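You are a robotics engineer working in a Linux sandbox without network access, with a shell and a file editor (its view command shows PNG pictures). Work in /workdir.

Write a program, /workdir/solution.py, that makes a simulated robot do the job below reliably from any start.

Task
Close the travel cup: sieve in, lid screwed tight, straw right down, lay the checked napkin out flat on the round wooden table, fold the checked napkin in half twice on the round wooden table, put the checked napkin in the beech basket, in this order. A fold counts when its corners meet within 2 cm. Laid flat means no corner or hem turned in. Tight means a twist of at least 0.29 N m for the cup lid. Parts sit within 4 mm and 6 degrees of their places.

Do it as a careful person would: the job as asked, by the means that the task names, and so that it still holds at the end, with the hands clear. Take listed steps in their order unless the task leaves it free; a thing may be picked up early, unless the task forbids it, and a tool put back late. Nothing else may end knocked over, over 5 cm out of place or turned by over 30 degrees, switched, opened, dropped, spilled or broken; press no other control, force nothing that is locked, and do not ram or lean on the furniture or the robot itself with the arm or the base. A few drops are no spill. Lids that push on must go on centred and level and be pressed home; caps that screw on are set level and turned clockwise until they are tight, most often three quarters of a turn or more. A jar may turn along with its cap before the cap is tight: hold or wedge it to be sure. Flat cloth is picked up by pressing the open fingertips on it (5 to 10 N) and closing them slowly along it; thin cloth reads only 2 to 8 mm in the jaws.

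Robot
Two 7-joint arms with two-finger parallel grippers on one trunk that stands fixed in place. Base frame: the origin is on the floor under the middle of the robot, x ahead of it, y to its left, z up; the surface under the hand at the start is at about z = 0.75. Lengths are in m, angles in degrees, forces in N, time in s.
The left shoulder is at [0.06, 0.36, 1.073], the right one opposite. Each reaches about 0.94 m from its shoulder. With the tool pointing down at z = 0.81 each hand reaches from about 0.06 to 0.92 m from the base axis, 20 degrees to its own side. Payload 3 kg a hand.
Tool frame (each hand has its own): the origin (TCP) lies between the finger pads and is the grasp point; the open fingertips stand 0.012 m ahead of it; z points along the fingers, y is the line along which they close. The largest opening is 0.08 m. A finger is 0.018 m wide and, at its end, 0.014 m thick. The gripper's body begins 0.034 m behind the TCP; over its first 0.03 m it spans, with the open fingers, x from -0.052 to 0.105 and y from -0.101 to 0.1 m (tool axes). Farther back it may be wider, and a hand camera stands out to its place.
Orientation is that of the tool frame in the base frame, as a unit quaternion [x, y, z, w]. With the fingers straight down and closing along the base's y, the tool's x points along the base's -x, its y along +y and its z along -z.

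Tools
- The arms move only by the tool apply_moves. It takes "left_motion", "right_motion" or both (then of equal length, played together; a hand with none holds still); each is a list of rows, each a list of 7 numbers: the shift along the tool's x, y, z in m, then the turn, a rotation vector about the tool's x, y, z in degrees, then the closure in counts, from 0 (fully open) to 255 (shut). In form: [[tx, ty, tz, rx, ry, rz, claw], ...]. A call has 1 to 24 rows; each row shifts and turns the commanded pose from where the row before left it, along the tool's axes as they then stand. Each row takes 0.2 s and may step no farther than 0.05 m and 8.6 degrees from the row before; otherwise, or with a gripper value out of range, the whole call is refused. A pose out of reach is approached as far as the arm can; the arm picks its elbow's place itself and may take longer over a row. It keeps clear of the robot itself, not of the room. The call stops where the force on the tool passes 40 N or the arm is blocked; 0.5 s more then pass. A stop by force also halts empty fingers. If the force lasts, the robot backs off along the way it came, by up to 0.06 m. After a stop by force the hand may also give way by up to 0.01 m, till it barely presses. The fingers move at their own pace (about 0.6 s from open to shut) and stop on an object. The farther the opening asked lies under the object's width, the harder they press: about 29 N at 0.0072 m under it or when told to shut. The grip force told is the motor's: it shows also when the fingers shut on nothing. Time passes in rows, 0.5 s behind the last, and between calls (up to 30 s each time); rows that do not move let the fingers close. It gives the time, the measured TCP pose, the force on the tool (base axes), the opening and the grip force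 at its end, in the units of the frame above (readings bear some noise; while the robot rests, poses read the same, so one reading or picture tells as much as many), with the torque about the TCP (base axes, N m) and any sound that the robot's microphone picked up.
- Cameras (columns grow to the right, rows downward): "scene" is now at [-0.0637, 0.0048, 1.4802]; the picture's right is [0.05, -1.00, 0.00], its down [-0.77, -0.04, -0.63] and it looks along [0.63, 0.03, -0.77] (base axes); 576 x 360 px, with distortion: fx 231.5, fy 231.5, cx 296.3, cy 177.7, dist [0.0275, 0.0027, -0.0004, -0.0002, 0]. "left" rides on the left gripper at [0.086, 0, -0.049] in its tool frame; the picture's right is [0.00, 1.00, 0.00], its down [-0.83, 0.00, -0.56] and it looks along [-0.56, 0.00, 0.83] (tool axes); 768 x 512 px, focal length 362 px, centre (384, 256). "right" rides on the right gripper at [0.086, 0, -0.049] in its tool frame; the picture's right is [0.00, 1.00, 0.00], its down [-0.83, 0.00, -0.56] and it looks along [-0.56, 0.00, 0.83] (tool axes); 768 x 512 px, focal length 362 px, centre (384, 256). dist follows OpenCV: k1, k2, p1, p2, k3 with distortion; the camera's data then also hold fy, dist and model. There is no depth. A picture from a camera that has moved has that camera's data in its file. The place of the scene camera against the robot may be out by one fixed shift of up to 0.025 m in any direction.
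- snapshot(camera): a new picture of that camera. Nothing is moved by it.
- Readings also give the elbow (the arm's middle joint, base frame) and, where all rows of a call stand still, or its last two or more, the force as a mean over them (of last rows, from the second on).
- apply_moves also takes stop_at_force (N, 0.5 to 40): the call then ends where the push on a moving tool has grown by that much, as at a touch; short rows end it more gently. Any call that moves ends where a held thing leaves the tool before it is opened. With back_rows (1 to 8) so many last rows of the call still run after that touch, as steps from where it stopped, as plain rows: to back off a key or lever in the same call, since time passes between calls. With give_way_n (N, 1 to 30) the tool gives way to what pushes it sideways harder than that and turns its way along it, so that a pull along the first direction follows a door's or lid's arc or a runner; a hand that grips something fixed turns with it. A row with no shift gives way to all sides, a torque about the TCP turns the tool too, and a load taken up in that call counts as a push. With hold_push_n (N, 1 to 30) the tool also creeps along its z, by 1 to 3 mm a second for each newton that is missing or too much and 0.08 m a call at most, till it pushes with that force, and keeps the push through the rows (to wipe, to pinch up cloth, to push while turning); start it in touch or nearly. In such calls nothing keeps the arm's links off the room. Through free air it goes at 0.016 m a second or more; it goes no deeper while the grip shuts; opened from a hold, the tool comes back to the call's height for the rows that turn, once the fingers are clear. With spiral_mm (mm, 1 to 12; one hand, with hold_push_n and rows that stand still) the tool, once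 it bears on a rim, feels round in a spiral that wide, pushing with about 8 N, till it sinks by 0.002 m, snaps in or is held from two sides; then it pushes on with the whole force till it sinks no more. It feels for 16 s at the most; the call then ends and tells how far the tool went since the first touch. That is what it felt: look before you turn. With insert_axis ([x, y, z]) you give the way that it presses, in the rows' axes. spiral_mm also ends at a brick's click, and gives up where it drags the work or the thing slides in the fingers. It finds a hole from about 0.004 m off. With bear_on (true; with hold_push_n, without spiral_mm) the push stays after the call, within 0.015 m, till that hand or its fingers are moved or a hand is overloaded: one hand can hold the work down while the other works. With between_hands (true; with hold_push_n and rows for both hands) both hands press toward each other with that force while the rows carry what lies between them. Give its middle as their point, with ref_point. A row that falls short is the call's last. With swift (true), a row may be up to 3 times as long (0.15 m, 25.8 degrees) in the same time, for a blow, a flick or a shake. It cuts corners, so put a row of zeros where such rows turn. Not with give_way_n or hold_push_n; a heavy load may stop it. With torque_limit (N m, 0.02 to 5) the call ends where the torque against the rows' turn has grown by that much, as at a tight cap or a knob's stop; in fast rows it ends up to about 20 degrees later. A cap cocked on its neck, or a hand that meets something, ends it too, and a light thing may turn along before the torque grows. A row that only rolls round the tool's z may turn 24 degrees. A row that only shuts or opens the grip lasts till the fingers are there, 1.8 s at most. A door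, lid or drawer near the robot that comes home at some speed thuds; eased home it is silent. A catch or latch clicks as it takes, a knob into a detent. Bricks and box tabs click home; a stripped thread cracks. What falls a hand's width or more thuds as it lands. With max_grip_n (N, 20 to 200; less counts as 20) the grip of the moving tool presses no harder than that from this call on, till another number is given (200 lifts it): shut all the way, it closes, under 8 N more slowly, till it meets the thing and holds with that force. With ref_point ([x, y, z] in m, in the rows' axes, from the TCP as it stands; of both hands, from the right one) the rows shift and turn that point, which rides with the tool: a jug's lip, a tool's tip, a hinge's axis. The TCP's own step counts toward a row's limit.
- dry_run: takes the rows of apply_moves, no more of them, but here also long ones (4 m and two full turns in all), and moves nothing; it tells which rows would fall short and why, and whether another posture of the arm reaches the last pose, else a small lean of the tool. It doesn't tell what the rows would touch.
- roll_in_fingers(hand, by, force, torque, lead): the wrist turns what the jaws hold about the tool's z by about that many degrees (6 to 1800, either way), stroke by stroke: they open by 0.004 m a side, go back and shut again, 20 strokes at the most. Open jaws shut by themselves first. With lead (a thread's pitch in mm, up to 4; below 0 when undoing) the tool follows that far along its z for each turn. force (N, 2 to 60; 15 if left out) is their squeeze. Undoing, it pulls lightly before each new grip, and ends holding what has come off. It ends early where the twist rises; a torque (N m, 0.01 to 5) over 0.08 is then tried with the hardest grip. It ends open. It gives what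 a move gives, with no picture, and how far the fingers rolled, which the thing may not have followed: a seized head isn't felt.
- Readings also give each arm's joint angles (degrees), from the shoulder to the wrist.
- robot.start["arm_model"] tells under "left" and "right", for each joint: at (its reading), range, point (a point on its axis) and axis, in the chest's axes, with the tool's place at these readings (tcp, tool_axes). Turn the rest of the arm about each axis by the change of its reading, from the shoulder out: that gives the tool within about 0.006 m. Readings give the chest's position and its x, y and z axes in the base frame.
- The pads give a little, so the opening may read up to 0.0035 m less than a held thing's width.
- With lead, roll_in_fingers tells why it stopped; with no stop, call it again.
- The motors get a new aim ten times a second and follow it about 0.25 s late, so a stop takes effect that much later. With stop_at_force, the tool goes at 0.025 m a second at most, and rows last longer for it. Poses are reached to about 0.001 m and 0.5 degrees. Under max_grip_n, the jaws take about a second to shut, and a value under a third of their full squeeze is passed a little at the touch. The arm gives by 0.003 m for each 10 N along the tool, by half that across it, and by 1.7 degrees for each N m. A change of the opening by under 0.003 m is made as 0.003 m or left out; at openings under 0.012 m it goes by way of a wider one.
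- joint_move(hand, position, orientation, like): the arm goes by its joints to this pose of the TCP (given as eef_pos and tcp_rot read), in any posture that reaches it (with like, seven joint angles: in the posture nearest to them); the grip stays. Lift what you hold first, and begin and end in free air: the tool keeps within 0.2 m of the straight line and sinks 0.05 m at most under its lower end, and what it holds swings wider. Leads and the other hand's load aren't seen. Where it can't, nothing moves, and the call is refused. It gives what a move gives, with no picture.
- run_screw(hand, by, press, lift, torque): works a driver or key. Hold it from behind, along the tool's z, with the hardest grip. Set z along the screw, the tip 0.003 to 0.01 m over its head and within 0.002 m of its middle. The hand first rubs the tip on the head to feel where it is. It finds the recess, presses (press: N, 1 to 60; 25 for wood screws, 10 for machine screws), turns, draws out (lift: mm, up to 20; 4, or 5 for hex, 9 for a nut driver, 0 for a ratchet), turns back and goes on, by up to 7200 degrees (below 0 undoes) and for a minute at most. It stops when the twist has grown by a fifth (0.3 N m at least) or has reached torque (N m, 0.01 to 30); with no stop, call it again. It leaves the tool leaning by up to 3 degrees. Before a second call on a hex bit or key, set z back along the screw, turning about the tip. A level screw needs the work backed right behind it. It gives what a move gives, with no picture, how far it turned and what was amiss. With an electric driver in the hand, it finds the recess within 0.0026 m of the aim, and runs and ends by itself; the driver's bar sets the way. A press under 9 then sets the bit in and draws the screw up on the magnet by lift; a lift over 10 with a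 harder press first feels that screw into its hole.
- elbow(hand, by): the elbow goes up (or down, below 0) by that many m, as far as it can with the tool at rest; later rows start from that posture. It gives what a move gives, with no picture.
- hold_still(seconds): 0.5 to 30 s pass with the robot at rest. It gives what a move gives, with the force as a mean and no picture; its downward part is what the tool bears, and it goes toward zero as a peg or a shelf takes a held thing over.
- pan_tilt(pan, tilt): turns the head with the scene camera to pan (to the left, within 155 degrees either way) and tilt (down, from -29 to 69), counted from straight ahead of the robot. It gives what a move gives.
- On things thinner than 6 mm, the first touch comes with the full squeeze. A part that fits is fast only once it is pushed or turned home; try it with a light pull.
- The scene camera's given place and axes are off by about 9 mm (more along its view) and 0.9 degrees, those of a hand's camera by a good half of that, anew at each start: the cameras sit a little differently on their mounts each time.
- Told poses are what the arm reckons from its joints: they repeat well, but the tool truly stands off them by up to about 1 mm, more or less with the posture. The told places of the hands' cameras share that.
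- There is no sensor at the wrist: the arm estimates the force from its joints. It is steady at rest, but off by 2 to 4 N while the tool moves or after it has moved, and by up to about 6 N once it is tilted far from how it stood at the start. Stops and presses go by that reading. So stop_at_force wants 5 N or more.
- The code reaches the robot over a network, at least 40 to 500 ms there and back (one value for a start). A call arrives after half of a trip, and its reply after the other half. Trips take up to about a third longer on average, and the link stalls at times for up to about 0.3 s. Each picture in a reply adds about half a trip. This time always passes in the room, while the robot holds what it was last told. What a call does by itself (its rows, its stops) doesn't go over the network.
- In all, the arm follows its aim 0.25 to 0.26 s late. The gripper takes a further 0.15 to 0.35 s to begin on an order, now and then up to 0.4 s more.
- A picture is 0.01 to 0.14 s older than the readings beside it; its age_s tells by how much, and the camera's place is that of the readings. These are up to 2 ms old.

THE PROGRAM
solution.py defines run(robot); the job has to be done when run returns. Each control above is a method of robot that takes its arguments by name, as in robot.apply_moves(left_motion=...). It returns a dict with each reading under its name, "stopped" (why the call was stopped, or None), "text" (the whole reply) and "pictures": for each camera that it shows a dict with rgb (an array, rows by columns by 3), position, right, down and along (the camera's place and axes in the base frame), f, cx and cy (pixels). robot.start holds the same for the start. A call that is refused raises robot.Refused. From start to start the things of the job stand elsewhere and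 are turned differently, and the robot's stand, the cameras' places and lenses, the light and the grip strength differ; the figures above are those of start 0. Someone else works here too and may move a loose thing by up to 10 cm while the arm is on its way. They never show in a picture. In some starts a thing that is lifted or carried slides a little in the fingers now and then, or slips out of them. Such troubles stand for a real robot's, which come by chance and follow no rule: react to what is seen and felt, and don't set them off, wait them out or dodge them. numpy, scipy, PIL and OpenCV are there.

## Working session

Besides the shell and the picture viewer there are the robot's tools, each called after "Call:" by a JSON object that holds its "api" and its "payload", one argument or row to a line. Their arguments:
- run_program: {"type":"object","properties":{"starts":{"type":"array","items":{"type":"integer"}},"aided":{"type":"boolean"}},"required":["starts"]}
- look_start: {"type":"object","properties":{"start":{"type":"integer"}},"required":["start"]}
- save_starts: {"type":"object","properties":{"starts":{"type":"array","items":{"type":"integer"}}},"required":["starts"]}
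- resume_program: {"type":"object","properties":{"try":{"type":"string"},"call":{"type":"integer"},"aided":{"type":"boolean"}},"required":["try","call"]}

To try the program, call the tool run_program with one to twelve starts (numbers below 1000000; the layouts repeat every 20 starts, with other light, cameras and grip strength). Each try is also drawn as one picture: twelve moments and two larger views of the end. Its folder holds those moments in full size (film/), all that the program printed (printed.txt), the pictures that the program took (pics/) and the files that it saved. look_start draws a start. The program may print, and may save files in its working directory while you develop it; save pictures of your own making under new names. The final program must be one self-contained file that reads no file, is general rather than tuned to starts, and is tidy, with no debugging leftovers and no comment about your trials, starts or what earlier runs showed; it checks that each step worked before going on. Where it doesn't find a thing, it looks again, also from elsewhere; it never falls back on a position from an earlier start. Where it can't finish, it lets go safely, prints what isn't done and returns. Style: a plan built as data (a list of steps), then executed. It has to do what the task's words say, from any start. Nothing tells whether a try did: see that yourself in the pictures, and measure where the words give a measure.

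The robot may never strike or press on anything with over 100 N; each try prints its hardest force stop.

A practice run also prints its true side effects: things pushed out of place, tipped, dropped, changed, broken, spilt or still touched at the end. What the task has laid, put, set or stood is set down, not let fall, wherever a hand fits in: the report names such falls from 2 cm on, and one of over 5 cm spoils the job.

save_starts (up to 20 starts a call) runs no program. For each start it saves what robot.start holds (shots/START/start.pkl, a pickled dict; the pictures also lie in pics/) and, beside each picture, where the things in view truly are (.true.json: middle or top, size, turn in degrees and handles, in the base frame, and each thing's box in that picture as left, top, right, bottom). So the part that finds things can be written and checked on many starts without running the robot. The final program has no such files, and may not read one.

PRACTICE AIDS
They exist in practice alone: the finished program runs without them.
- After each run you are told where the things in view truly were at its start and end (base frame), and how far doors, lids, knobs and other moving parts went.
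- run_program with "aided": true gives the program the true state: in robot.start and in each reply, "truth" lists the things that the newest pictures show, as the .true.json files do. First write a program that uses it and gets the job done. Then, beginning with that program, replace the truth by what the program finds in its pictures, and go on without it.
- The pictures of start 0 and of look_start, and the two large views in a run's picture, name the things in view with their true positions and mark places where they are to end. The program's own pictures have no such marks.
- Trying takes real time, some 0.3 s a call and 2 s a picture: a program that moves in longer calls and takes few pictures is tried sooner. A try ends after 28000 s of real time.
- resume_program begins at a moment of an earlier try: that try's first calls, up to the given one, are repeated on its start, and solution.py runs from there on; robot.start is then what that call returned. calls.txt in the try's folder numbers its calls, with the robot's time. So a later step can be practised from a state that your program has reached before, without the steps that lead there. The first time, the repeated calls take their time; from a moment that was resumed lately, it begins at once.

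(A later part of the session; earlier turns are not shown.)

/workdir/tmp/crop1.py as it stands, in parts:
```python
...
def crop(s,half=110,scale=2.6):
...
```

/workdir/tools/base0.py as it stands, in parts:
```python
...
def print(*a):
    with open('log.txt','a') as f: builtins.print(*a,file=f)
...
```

Call:
{"api": "run_program", "payload": {
  "starts": [3008,3009,3010,3011,3012,3013,3014,3015,3016,3017,3018,3019]
}}

```text
start 3008: the program ran to its end; ended at 622 s after 300 calls; force stops 3, the hardest at 40 N; side effects: none; picture: runs/058_start3008/film.png
truly, at the start (base frame, m): travel cup middle [0.611, -0.141, 0.814], turned -90.0 degrees; pip sieve middle [0.708, -0.143, 0.773], turned -90.0 degrees; drinking straw middle [0.711, -0.056, 0.849], turned -90.0 degrees; cup lid middle [0.611, -0.054, 0.774], turned -90.0 degrees; checked napkin middle [0.548, -0.379, 0.767], its own corners [[0.65, -0.32, 0.752], [0.642, -0.41, 0.751], [0.563, -0.534, 0.751], [0.457, -0.339, 0.752]], 32% lying open; round wooden table top [0.833, -0.381, 0.75], turned -90.0 degrees; beech basket inside top [0.651, -0.656, 0.755], turned -90.0 degrees; cup tray middle [0.656, -0.101, 0.772], turned -90.0 degrees
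truly, at the end (base frame, m): travel cup middle [0.611, -0.142, 0.814], turned -91.0 degrees; drinking straw middle [0.61, -0.142, 0.853], turned -90.0 degrees; cup lid middle [0.611, -0.142, 0.883], turned 6.0 degrees; checked napkin middle [0.637, -0.658, 0.757], its own corners [[0.564, -0.743, 0.757], [0.568, -0.738, 0.769], [0.566, -0.733, 0.769], [0.566, -0.739, 0.756]], 26% lying open; round wooden table top [0.833, -0.381, 0.75], turned -90.0 degrees; beech basket inside top [0.651, -0.656, 0.755], turned -90.0 degrees; beech basket middle [0.651, -0.656, 0.77], turned -90.0 degrees; cup tray middle [0.656, -0.101, 0.772], turned -90.0 degrees
The job is done.

start 3009: the program ran to its end; ended at 606 s after 322 calls; force stops 0; side effects: none; picture: runs/058_start3009/film.png
truly, at the start (base frame, m): travel cup middle [0.661, -0.091, 0.814], turned -90.0 degrees; pip sieve middle [0.758, -0.093, 0.773], turned -90.0 degrees; drinking straw middle [0.761, -0.006, 0.849], turned -90.0 degrees; cup lid middle [0.661, -0.004, 0.774], turned -90.0 degrees; checked napkin middle [0.598, -0.329, 0.767], its own corners [[0.7, -0.27, 0.752], [0.692, -0.36, 0.751], [0.613, -0.484, 0.751], [0.507, -0.289, 0.752]], 32% lying open; round wooden table top [0.883, -0.331, 0.75], turned -90.0 degrees; beech basket inside top [0.701, -0.606, 0.755], turned -90.0 degrees
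truly, at the end (base frame, m): travel cup middle [0.661, -0.092, 0.814], turned -92.0 degrees; drinking straw middle [0.66, -0.092, 0.853], turned -90.0 degrees; cup lid middle [0.661, -0.092, 0.883], turned -2.0 degrees; checked napkin middle [0.692, -0.615, 0.757], its own corners [[0.616, -0.693, 0.756], [0.612, -0.691, 0.761], [0.619, -0.684, 0.762], [0.616, -0.687, 0.756]], 26% lying open; round wooden table top [0.883, -0.331, 0.75], turned -90.0 degrees; beech basket inside top [0.701, -0.606, 0.755], turned -90.0 degrees; beech basket middle [0.701, -0.606, 0.77], turned -90.0 degrees; cup tray middle [0.706, -0.051, 0.772], turned -90.0 degrees
The job is done.

start 3010: the program ran to its end; ended at 650 s after 329 calls; force stops 3, the hardest at 40 N; side effects: none; picture: runs/058_start3010/film.png
truly, at the start (base frame, m): travel cup middle [0.511, -0.041, 0.814], turned -90.0 degrees; pip sieve middle [0.608, -0.043, 0.773], turned -90.0 degrees; drinking straw middle [0.611, 0.044, 0.849], turned -90.0 degrees; cup lid middle [0.511, 0.046, 0.774], turned -90.0 degrees; checked napkin middle [0.448, -0.279, 0.767], its own corners [[0.55, -0.22, 0.752], [0.542, -0.31, 0.751], [0.463, -0.434, 0.751], [0.357, -0.239, 0.752]], 32% lying open; round wooden table top [0.733, -0.281, 0.75], turned -90.0 degrees; beech basket inside top [0.551, -0.556, 0.755], turned -90.0 degrees; cup tray middle [0.556, -0.001, 0.772], turned -90.0 degrees
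truly, at the end (base frame, m): travel cup middle [0.513, -0.038, 0.814], turned -94.0 degrees; drinking straw middle [0.513, -0.039, 0.853], turned -90.0 degrees; cup lid middle [0.513, -0.038, 0.883], turned -4.0 degrees; checked napkin middle [0.538, -0.56, 0.757], its own corners [[0.469, -0.645, 0.756], [0.469, -0.643, 0.758], [0.47, -0.637, 0.759], [0.469, -0.641, 0.756]], 26% lying open; round wooden table top [0.733, -0.281, 0.75], turned -90.0 degrees; beech basket inside top [0.551, -0.556, 0.755], turned -90.0 degrees; beech basket middle [0.551, -0.556, 0.77], turned -90.0 degrees; cup tray middle [0.556, -0.001, 0.772], turned -90.0 degrees
The job is done.

start 3011: the program ran to its end; ended at 574 s after 303 calls; force stops 0; side effects: none; picture: runs/058_start3011/film.png
truly, at the start (base frame, m): travel cup middle [0.611, -0.091, 0.814], turned -90.0 degrees; pip sieve middle [0.708, -0.093, 0.773], turned -90.0 degrees; drinking straw middle [0.711, -0.006, 0.849], turned -90.0 degrees; cup lid middle [0.611, -0.004, 0.774], turned -90.0 degrees; checked napkin middle [0.548, -0.329, 0.767], its own corners [[0.65, -0.27, 0.752], [0.642, -0.36, 0.751], [0.563, -0.484, 0.751], [0.457, -0.289, 0.752]], 32% lying open; round wooden table top [0.833, -0.331, 0.75], turned -90.0 degrees; beech basket inside top [0.651, -0.606, 0.755], turned -90.0 degrees; cup tray middle [0.656, -0.051, 0.772], turned -90.0 degrees
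truly, at the end (base frame, m): travel cup middle [0.612, -0.091, 0.814], turned -91.0 degrees; drinking straw middle [0.612, -0.091, 0.853], turned -90.0 degrees; cup lid middle [0.612, -0.091, 0.883], turned -2.0 degrees; checked napkin middle [0.637, -0.608, 0.757], its own corners [[0.571, -0.695, 0.756], [0.567, -0.692, 0.757], [0.569, -0.687, 0.758], [0.572, -0.692, 0.756]], 26% lying open; round wooden table top [0.833, -0.331, 0.75], turned -90.0 degrees; beech basket inside top [0.651, -0.606, 0.755], turned -90.0 degrees; beech basket middle [0.651, -0.606, 0.77], turned -90.0 degrees; cup tray middle [0.656, -0.051, 0.772], turned -90.0 degrees
The job is done.

start 3012: the program ran to its end; ended at 632 s after 320 calls; force stops 0; side effects: none; picture: runs/058_start3012/film.png
truly, at the start (base frame, m): travel cup middle [0.661, -0.091, 0.814], turned -90.0 degrees; pip sieve middle [0.758, -0.093, 0.773], turned -90.0 degrees; drinking straw middle [0.761, -0.006, 0.849], turned -90.0 degrees; cup lid middle [0.661, -0.004, 0.774], turned -90.0 degrees; checked napkin middle [0.598, -0.329, 0.767], its own corners [[0.7, -0.27, 0.752], [0.692, -0.36, 0.751], [0.613, -0.484, 0.751], [0.507, -0.289, 0.752]], 32% lying open; round wooden table top [0.883, -0.331, 0.75], turned -90.0 degrees; beech basket inside top [0.701, -0.606, 0.755], turned -90.0 degrees; cup tray middle [0.706, -0.051, 0.772], turned -90.0 degrees
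truly, at the end (base frame, m): travel cup middle [0.66, -0.091, 0.814], turned -91.0 degrees; cup lid middle [0.66, -0.091, 0.883], turned 6.0 degrees; checked napkin middle [0.691, -0.613, 0.757], its own corners [[0.618, -0.696, 0.756], [0.613, -0.69, 0.757], [0.618, -0.686, 0.758], [0.621, -0.692, 0.756]], 26% lying open; round wooden table top [0.883, -0.331, 0.75], turned -90.0 degrees; beech basket inside top [0.701, -0.606, 0.755], turned -90.0 degrees; beech basket middle [0.701, -0.606, 0.77], turned -90.0 degrees; cup tray middle [0.706, -0.051, 0.772], turned -90.0 degrees
Could not put the sieve in: a move was stopped: stopped in row 4 (right hand): the held thing left the tool
The job is done.

start 3013: the program ran to its end; ended at 606 s after 323 calls; force stops 0; side effects: none; picture: runs/058_start3013/film.png
truly, at the start (base frame, m): travel cup middle [0.661, -0.091, 0.814], turned -90.0 degrees; pip sieve middle [0.758, -0.093, 0.773], turned -90.0 degrees; drinking straw middle [0.761, -0.006, 0.849], turned -90.0 degrees; cup lid middle [0.661, -0.004, 0.774], turned -90.0 degrees; checked napkin middle [0.598, -0.329, 0.767], its own corners [[0.7, -0.27, 0.752], [0.692, -0.36, 0.751], [0.613, -0.484, 0.751], [0.507, -0.289, 0.752]], 32% lying open; round wooden table top [0.883, -0.331, 0.75], turned -90.0 degrees; beech basket inside top [0.701, -0.606, 0.755], turned -90.0 degrees; cup tray middle [0.706, -0.051, 0.772], turned -90.0 degrees
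truly, at the end (base frame, m): travel cup middle [0.661, -0.093, 0.814], turned -92.0 degrees; drinking straw middle [0.66, -0.093, 0.853], turned -90.0 degrees; cup lid middle [0.661, -0.093, 0.883], turned -2.0 degrees; checked napkin middle [0.686, -0.613, 0.757], its own corners [[0.614, -0.699, 0.756], [0.615, -0.693, 0.758], [0.618, -0.69, 0.759], [0.619, -0.694, 0.756]], 26% lying open; round wooden table top [0.883, -0.331, 0.75], turned -90.0 degrees; beech basket inside top [0.701, -0.606, 0.755], turned -90.0 degrees; beech basket middle [0.701, -0.606, 0.77], turned -90.0 degrees; cup tray middle [0.706, -0.051, 0.772], turned -90.0 degrees
The job is done.

start 3014: the program ran to its end; ended at 327 s after 178 calls; force stops 0; side effects: none; picture: runs/058_start3014/film.png
truly, at the start (base frame, m): travel cup middle [0.611, -0.141, 0.814], turned -90.0 degrees; pip sieve middle [0.708, -0.143, 0.773], turned -90.0 degrees; drinking straw middle [0.711, -0.056, 0.849], turned -90.0 degrees; cup lid middle [0.611, -0.054, 0.774], turned -90.0 degrees; checked napkin middle [0.548, -0.379, 0.767], its own corners [[0.65, -0.32, 0.752], [0.642, -0.41, 0.751], [0.563, -0.534, 0.751], [0.457, -0.339, 0.752]], 32% lying open; round wooden table top [0.833, -0.381, 0.75], turned -90.0 degrees; beech basket inside top [0.651, -0.656, 0.755], turned -90.0 degrees; cup tray middle [0.656, -0.101, 0.772], turned -90.0 degrees
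truly, at the end (base frame, m): travel cup middle [0.612, -0.142, 0.814], turned -90.0 degrees; pip sieve middle [0.48, -0.063, 0.769], turned -125.0 degrees; drinking straw middle [0.711, -0.056, 0.849], turned -90.0 degrees; cup lid middle [0.611, -0.054, 0.774], turned -90.0 degrees; checked napkin middle [0.548, -0.379, 0.767], its own corners [[0.65, -0.32, 0.752], [0.642, -0.41, 0.751], [0.563, -0.534, 0.751], [0.457, -0.339, 0.752]], 32% lying open; round wooden table top [0.833, -0.381, 0.75], turned -90.0 degrees; beech basket inside top [0.651, -0.656, 0.755], turned -90.0 degrees; cup tray middle [0.656, -0.101, 0.772], turned -90.0 degrees
Could not put the sieve in: a move was stopped: stopped in row 4 (right hand): the held thing left the tool
Could not put the sieve in: the sieve does not go onto the cup
Could not put the sieve in: the right hand fell short of its place
Could not put the sieve in: the right hand fell short of its place
Could not put the sieve in: the sieve does not stay in one place
Could not put the sieve in: the sieve does not stay in one place
Not done: put the sieve in; set the lid on; screw the lid tight; put the straw right down; lay the napkin out flat; fold the napkin once; even out the napkin's first fold; fold the napkin twice; even out the napkin's second fold; put the napkin in the basket; even out the stowed napkin

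start 3015: the program ran to its end; ended at 681 s after 320 calls; force stops 0; side effects: none; picture: runs/058_start3015/film.png
truly, at the start (base frame, m): travel cup middle [0.711, -0.141, 0.814], turned -90.0 degrees; pip sieve middle [0.808, -0.143, 0.773], turned -90.0 degrees; drinking straw middle [0.811, -0.056, 0.849], turned -90.0 degrees; cup lid middle [0.711, -0.054, 0.774], turned -90.0 degrees; checked napkin middle [0.648, -0.379, 0.767], its own corners [[0.75, -0.32, 0.752], [0.742, -0.41, 0.751], [0.663, -0.534, 0.751], [0.557, -0.339, 0.752]], 32% lying open; round wooden table top [0.933, -0.381, 0.75], turned -90.0 degrees; beech basket inside top [0.751, -0.656, 0.755], turned -90.0 degrees
truly, at the end (base frame, m): travel cup middle [0.711, -0.141, 0.814], turned -91.0 degrees; drinking straw middle [0.712, -0.141, 0.853], turned -90.0 degrees; cup lid middle [0.711, -0.141, 0.883], turned 0.0 degrees; checked napkin middle [0.74, -0.66, 0.757], its own corners [[0.667, -0.743, 0.756], [0.664, -0.74, 0.757], [0.664, -0.738, 0.757], [0.669, -0.742, 0.756]], 26% lying open; round wooden table top [0.933, -0.381, 0.75], turned -90.0 degrees; beech basket inside top [0.751, -0.656, 0.755], turned -90.0 degrees; beech basket middle [0.751, -0.656, 0.77], turned -90.0 degrees; cup tray middle [0.756, -0.101, 0.772], turned -90.0 degrees
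The job is done.

start 3016: the program ran to its end; ended at 617 s after 332 calls; force stops 2, the hardest at 40 N; side effects: none; picture: runs/058_start3016/film.png
truly, at the start (base frame, m): travel cup middle [0.611, -0.141, 0.814], turned -90.0 degrees; pip sieve middle [0.708, -0.143, 0.773], turned -90.0 degrees; drinking straw middle [0.711, -0.056, 0.849], turned -90.0 degrees; cup lid middle [0.611, -0.054, 0.774], turned -90.0 degrees; checked napkin middle [0.548, -0.379, 0.767], its own corners [[0.65, -0.32, 0.752], [0.642, -0.41, 0.751], [0.563, -0.534, 0.751], [0.457, -0.339, 0.752]], 32% lying open; round wooden table top [0.833, -0.381, 0.75], turned -90.0 degrees; beech basket inside top [0.651, -0.656, 0.755], turned -90.0 degrees; cup tray middle [0.656, -0.101, 0.772], turned -90.0 degrees
truly, at the end (base frame, m): travel cup middle [0.614, -0.141, 0.814], turned -92.0 degrees; drinking straw middle [0.614, -0.142, 0.853], turned -78.0 degrees; cup lid middle [0.614, -0.141, 0.883], turned -3.0 degrees; checked napkin middle [0.639, -0.663, 0.757], its own corners [[0.562, -0.745, 0.757], [0.568, -0.741, 0.768], [0.569, -0.736, 0.766], [0.565, -0.743, 0.756]], 27% lying open; round wooden table top [0.833, -0.381, 0.75], turned -90.0 degrees; beech basket inside top [0.651, -0.656, 0.755], turned -90.0 degrees; beech basket middle [0.651, -0.656, 0.77], turned -90.0 degrees; cup tray middle [0.66, -0.1, 0.772], turned -91.0 degrees
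Could not set the lid on: the lid has moved
Could not set the lid on: the lid has moved
The job is done.

start 3017: the program ran to its end; ended at 565 s after 286 calls; force stops 0; side effects: none; picture: runs/058_start3017/film.png
truly, at the start (base frame, m): travel cup middle [0.661, -0.091, 0.814], turned -90.0 degrees; pip sieve middle [0.758, -0.093, 0.773], turned -90.0 degrees; drinking straw middle [0.761, -0.006, 0.849], turned -90.0 degrees; cup lid middle [0.661, -0.004, 0.774], turned -90.0 degrees; checked napkin middle [0.598, -0.329, 0.767], its own corners [[0.7, -0.27, 0.752], [0.692, -0.36, 0.751], [0.613, -0.484, 0.751], [0.507, -0.289, 0.752]], 32% lying open; round wooden table top [0.883, -0.331, 0.75], turned -90.0 degrees; beech basket inside top [0.701, -0.606, 0.755], turned -90.0 degrees; blue striped towel middle [0.455, 0.349, 0.619], its own corners [[0.345, 0.4, 0.601], [0.378, 0.284, 0.601], [0.54, 0.35, 0.638], [0.569, 0.406, 0.603]], 25% lying open
truly, at the end (base frame, m): travel cup middle [0.662, -0.091, 0.814], turned -90.0 degrees; drinking straw middle [0.661, -0.091, 0.853], turned -89.0 degrees; cup lid middle [0.662, -0.091, 0.883], turned 7.0 degrees; checked napkin middle [0.688, -0.61, 0.757], its own corners [[0.616, -0.691, 0.757], [0.611, -0.689, 0.757], [0.614, -0.686, 0.758], [0.618, -0.689, 0.756]], 27% lying open; round wooden table top [0.883, -0.331, 0.75], turned -90.0 degrees; beech basket inside top [0.701, -0.606, 0.755], turned -90.0 degrees; beech basket middle [0.701, -0.606, 0.77], turned -90.0 degrees; cup tray middle [0.706, -0.051, 0.772], turned -90.0 degrees
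The job is done.

start 3018: the program ran to its end; ended at 551 s after 287 calls; force stops 0; side effects: none; picture: runs/058_start3018/film.png
truly, at the start (base frame, m): travel cup middle [0.661, -0.091, 0.814], turned -90.0 degrees; pip sieve middle [0.758, -0.093, 0.773], turned -90.0 degrees; drinking straw middle [0.761, -0.006, 0.849], turned -90.0 degrees; cup lid middle [0.661, -0.004, 0.774], turned -90.0 degrees; checked napkin middle [0.598, -0.329, 0.767], its own corners [[0.7, -0.27, 0.752], [0.692, -0.36, 0.751], [0.613, -0.484, 0.751], [0.507, -0.289, 0.752]], 32% lying open; round wooden table top [0.883, -0.331, 0.75], turned -90.0 degrees; beech basket inside top [0.701, -0.606, 0.755], turned -90.0 degrees
truly, at the end (base frame, m): travel cup middle [0.663, -0.092, 0.814], turned -90.0 degrees; drinking straw middle [0.663, -0.091, 0.853], turned -90.0 degrees; cup lid middle [0.663, -0.092, 0.883], turned 9.0 degrees; checked napkin middle [0.691, -0.609, 0.757], its own corners [[0.621, -0.693, 0.756], [0.617, -0.689, 0.757], [0.618, -0.686, 0.758], [0.621, -0.693, 0.756]], 26% lying open; round wooden table top [0.883, -0.331, 0.75], turned -90.0 degrees; beech basket inside top [0.701, -0.606, 0.755], turned -90.0 degrees; beech basket middle [0.701, -0.606, 0.77], turned -90.0 degrees; cup tray middle [0.706, -0.051, 0.772], turned -90.0 degrees
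The job is done.

start 3019: the program ran to its end; ended at 580 s after 292 calls; force stops 0; side effects: none; picture: runs/058_start3019/film.png
truly, at the start (base frame, m): travel cup middle [0.661, -0.091, 0.814], turned -90.0 degrees; pip sieve middle [0.758, -0.093, 0.773], turned -90.0 degrees; drinking straw middle [0.761, -0.006, 0.849], turned -90.0 degrees; cup lid middle [0.661, -0.004, 0.774], turned -90.0 degrees; checked napkin middle [0.598, -0.329, 0.767], its own corners [[0.7, -0.27, 0.752], [0.692, -0.36, 0.751], [0.613, -0.484, 0.751], [0.507, -0.289, 0.752]], 32% lying open; round wooden table top [0.883, -0.331, 0.75], turned -90.0 degrees; beech basket inside top [0.701, -0.606, 0.755], turned -90.0 degrees; cup tray middle [0.706, -0.051, 0.772], turned -90.0 degrees
truly, at the end (base frame, m): travel cup middle [0.66, -0.092, 0.814], turned -90.0 degrees; drinking straw middle [0.659, -0.092, 0.853], turned -90.0 degrees; cup lid middle [0.66, -0.092, 0.883], turned 9.0 degrees; checked napkin middle [0.695, -0.612, 0.757], its own corners [[0.621, -0.692, 0.757], [0.619, -0.685, 0.757], [0.622, -0.682, 0.759], [0.621, -0.692, 0.756]], 27% lying open; round wooden table top [0.883, -0.331, 0.75], turned -90.0 degrees; beech basket inside top [0.701, -0.606, 0.755], turned -90.0 degrees; beech basket middle [0.701, -0.606, 0.77], turned -90.0 degrees; cup tray middle [0.706, -0.051, 0.772], turned -90.0 degrees
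The job is done.
```

```bash
cd /workdir && cp solution.py tmp/sol_058.py && rm -rf tmp/src_058 && cp -r src tmp/src_058 && ls runs | tail -15 && cat runs/058_start3014/printed.txt && wc -l solution.py
```

```text
055_start2009
056_start2014
057_start2014
058_start3008
058_start3009
058_start3010
058_start3011
058_start3012
058_start3013
058_start3014
058_start3015
058_start3016
058_start3017
058_start3018
058_start3019
Could not put the sieve in: a move was stopped: stopped in row 4 (right hand): the held thing left the tool
Could not put the sieve in: the sieve does not go onto the cup
Could not put the sieve in: the right hand fell short of its place
Could not put the sieve in: the right hand fell short of its place
Could not put the sieve in: the sieve does not stay in one place
Could not put the sieve in: the sieve does not stay in one place
Not done: put the sieve in; set the lid on; screw the lid tight; put the straw right down; lay the napkin out flat; fold the napkin once; even out the napkin's first fold; fold the napkin twice; even out the napkin's second fold; put the napkin in the basket; even out the stowed napkin
2052 solution.py
```

View /workdir/runs/058_start3014/film.png

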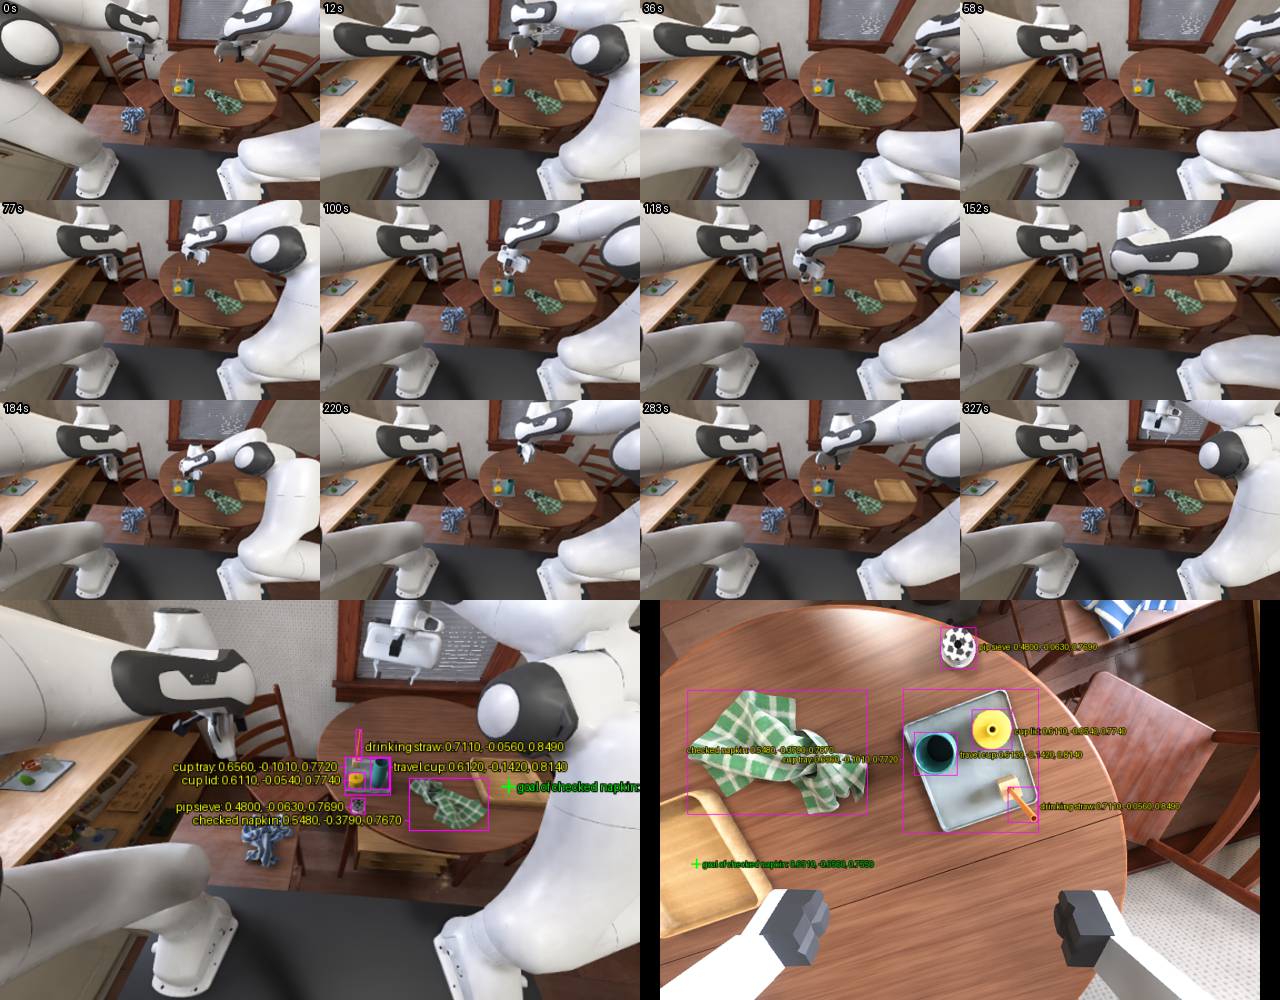

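View /workdir/runs/058_start3012/film.png

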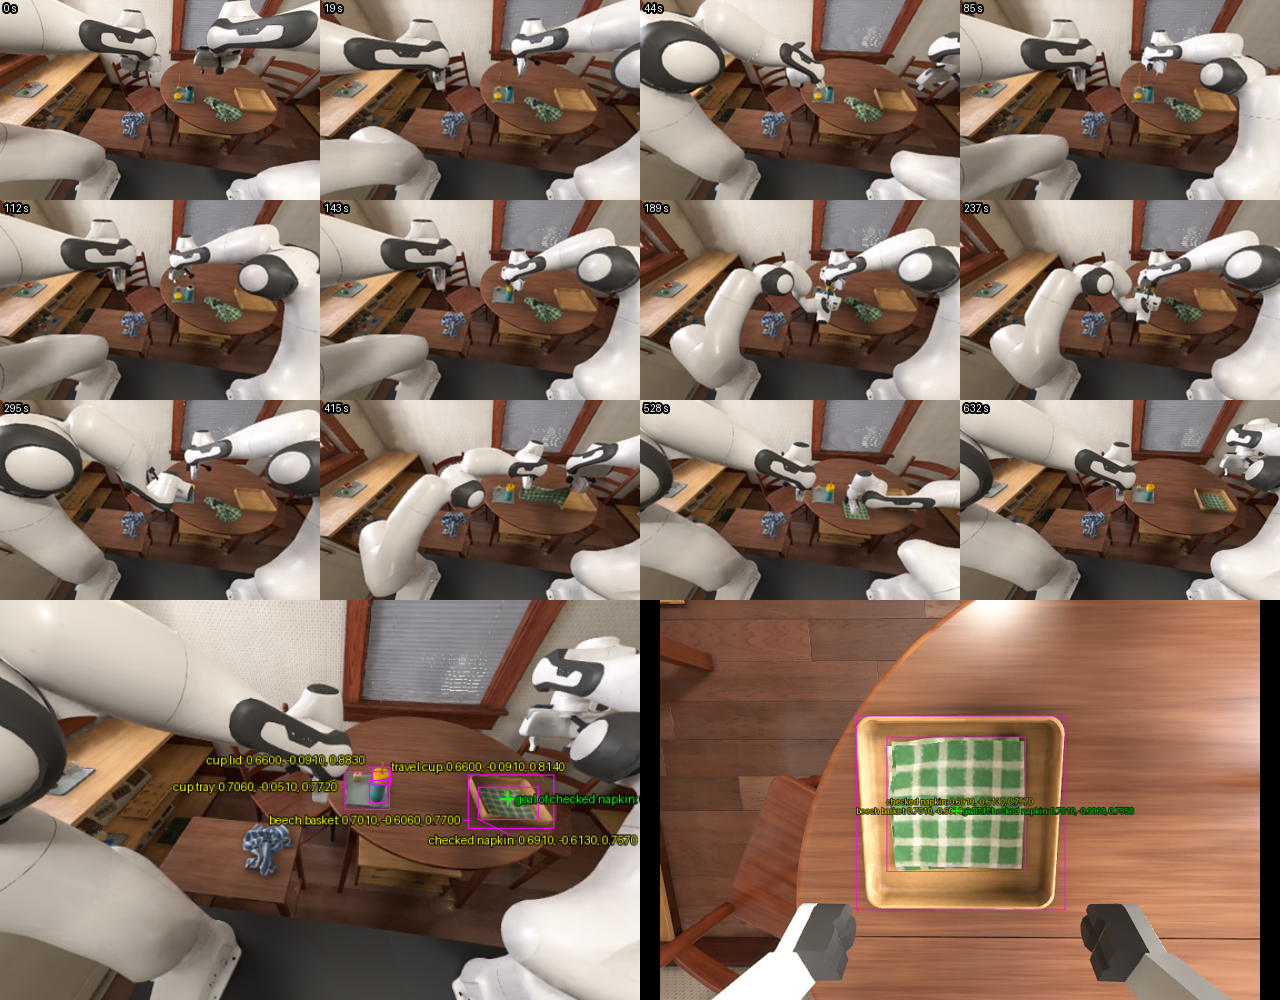

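```bash
cd /workdir && cat runs/058_start3012/printed.txt; ls runs/058_start3012/film; python3 - <<'E'
from PIL import Image
import glob
ims=[]
for s in ('3012','3013'):
    f=sorted(glob.glob(f'runs/058_start{s}/film/*'))
    print(s,f[-3:])
    im=Image.open(f'runs/058_start{s}/film.png').convert('RGB')
    ims.append(im.crop((960+120,400+50,960+260,400+140)).resize((700,450),Image.LANCZOS))
o=Image.new('RGB',(1400,450))
for i,m in enumerate(ims): o.paste(m,(700*i,0))
o.save('tmp/straw_check.png')
E
grep -nE "open\(|truth|pickle|imwrite|\.save\(" solution.py | head; python3 -m py_compile solution.py && echo compiled; cmp solution.py tmp/sol_058.py && echo same
```

```text
Could not put the sieve in: a move was stopped: stopped in row 4 (right hand): the held thing left the tool
The job is done.
00_0s.png
01_19s.png
02_44s.png
03_85s.png
04_112s.png
05_143s.png
06_189s.png
07_237s.png
08_295s.png
09_415s.png
10_528s.png
11_632s.png
3012 ['runs/058_start3012/film/09_415s.png', 'runs/058_start3012/film/10_528s.png', 'runs/058_start3012/film/11_632s.png']
3013 ['runs/058_start3013/film/09_411s.png', 'runs/058_start3013/film/10_512s.png', 'runs/058_start3013/film/11_606s.png']
compiled
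same
```

View /workdir/tmp/straw_check.png

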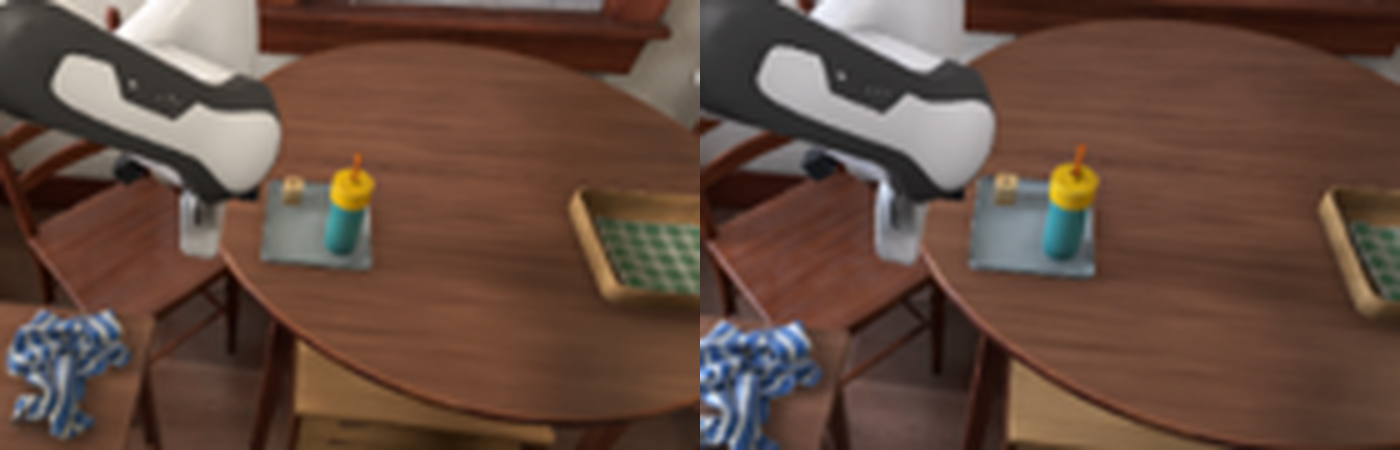

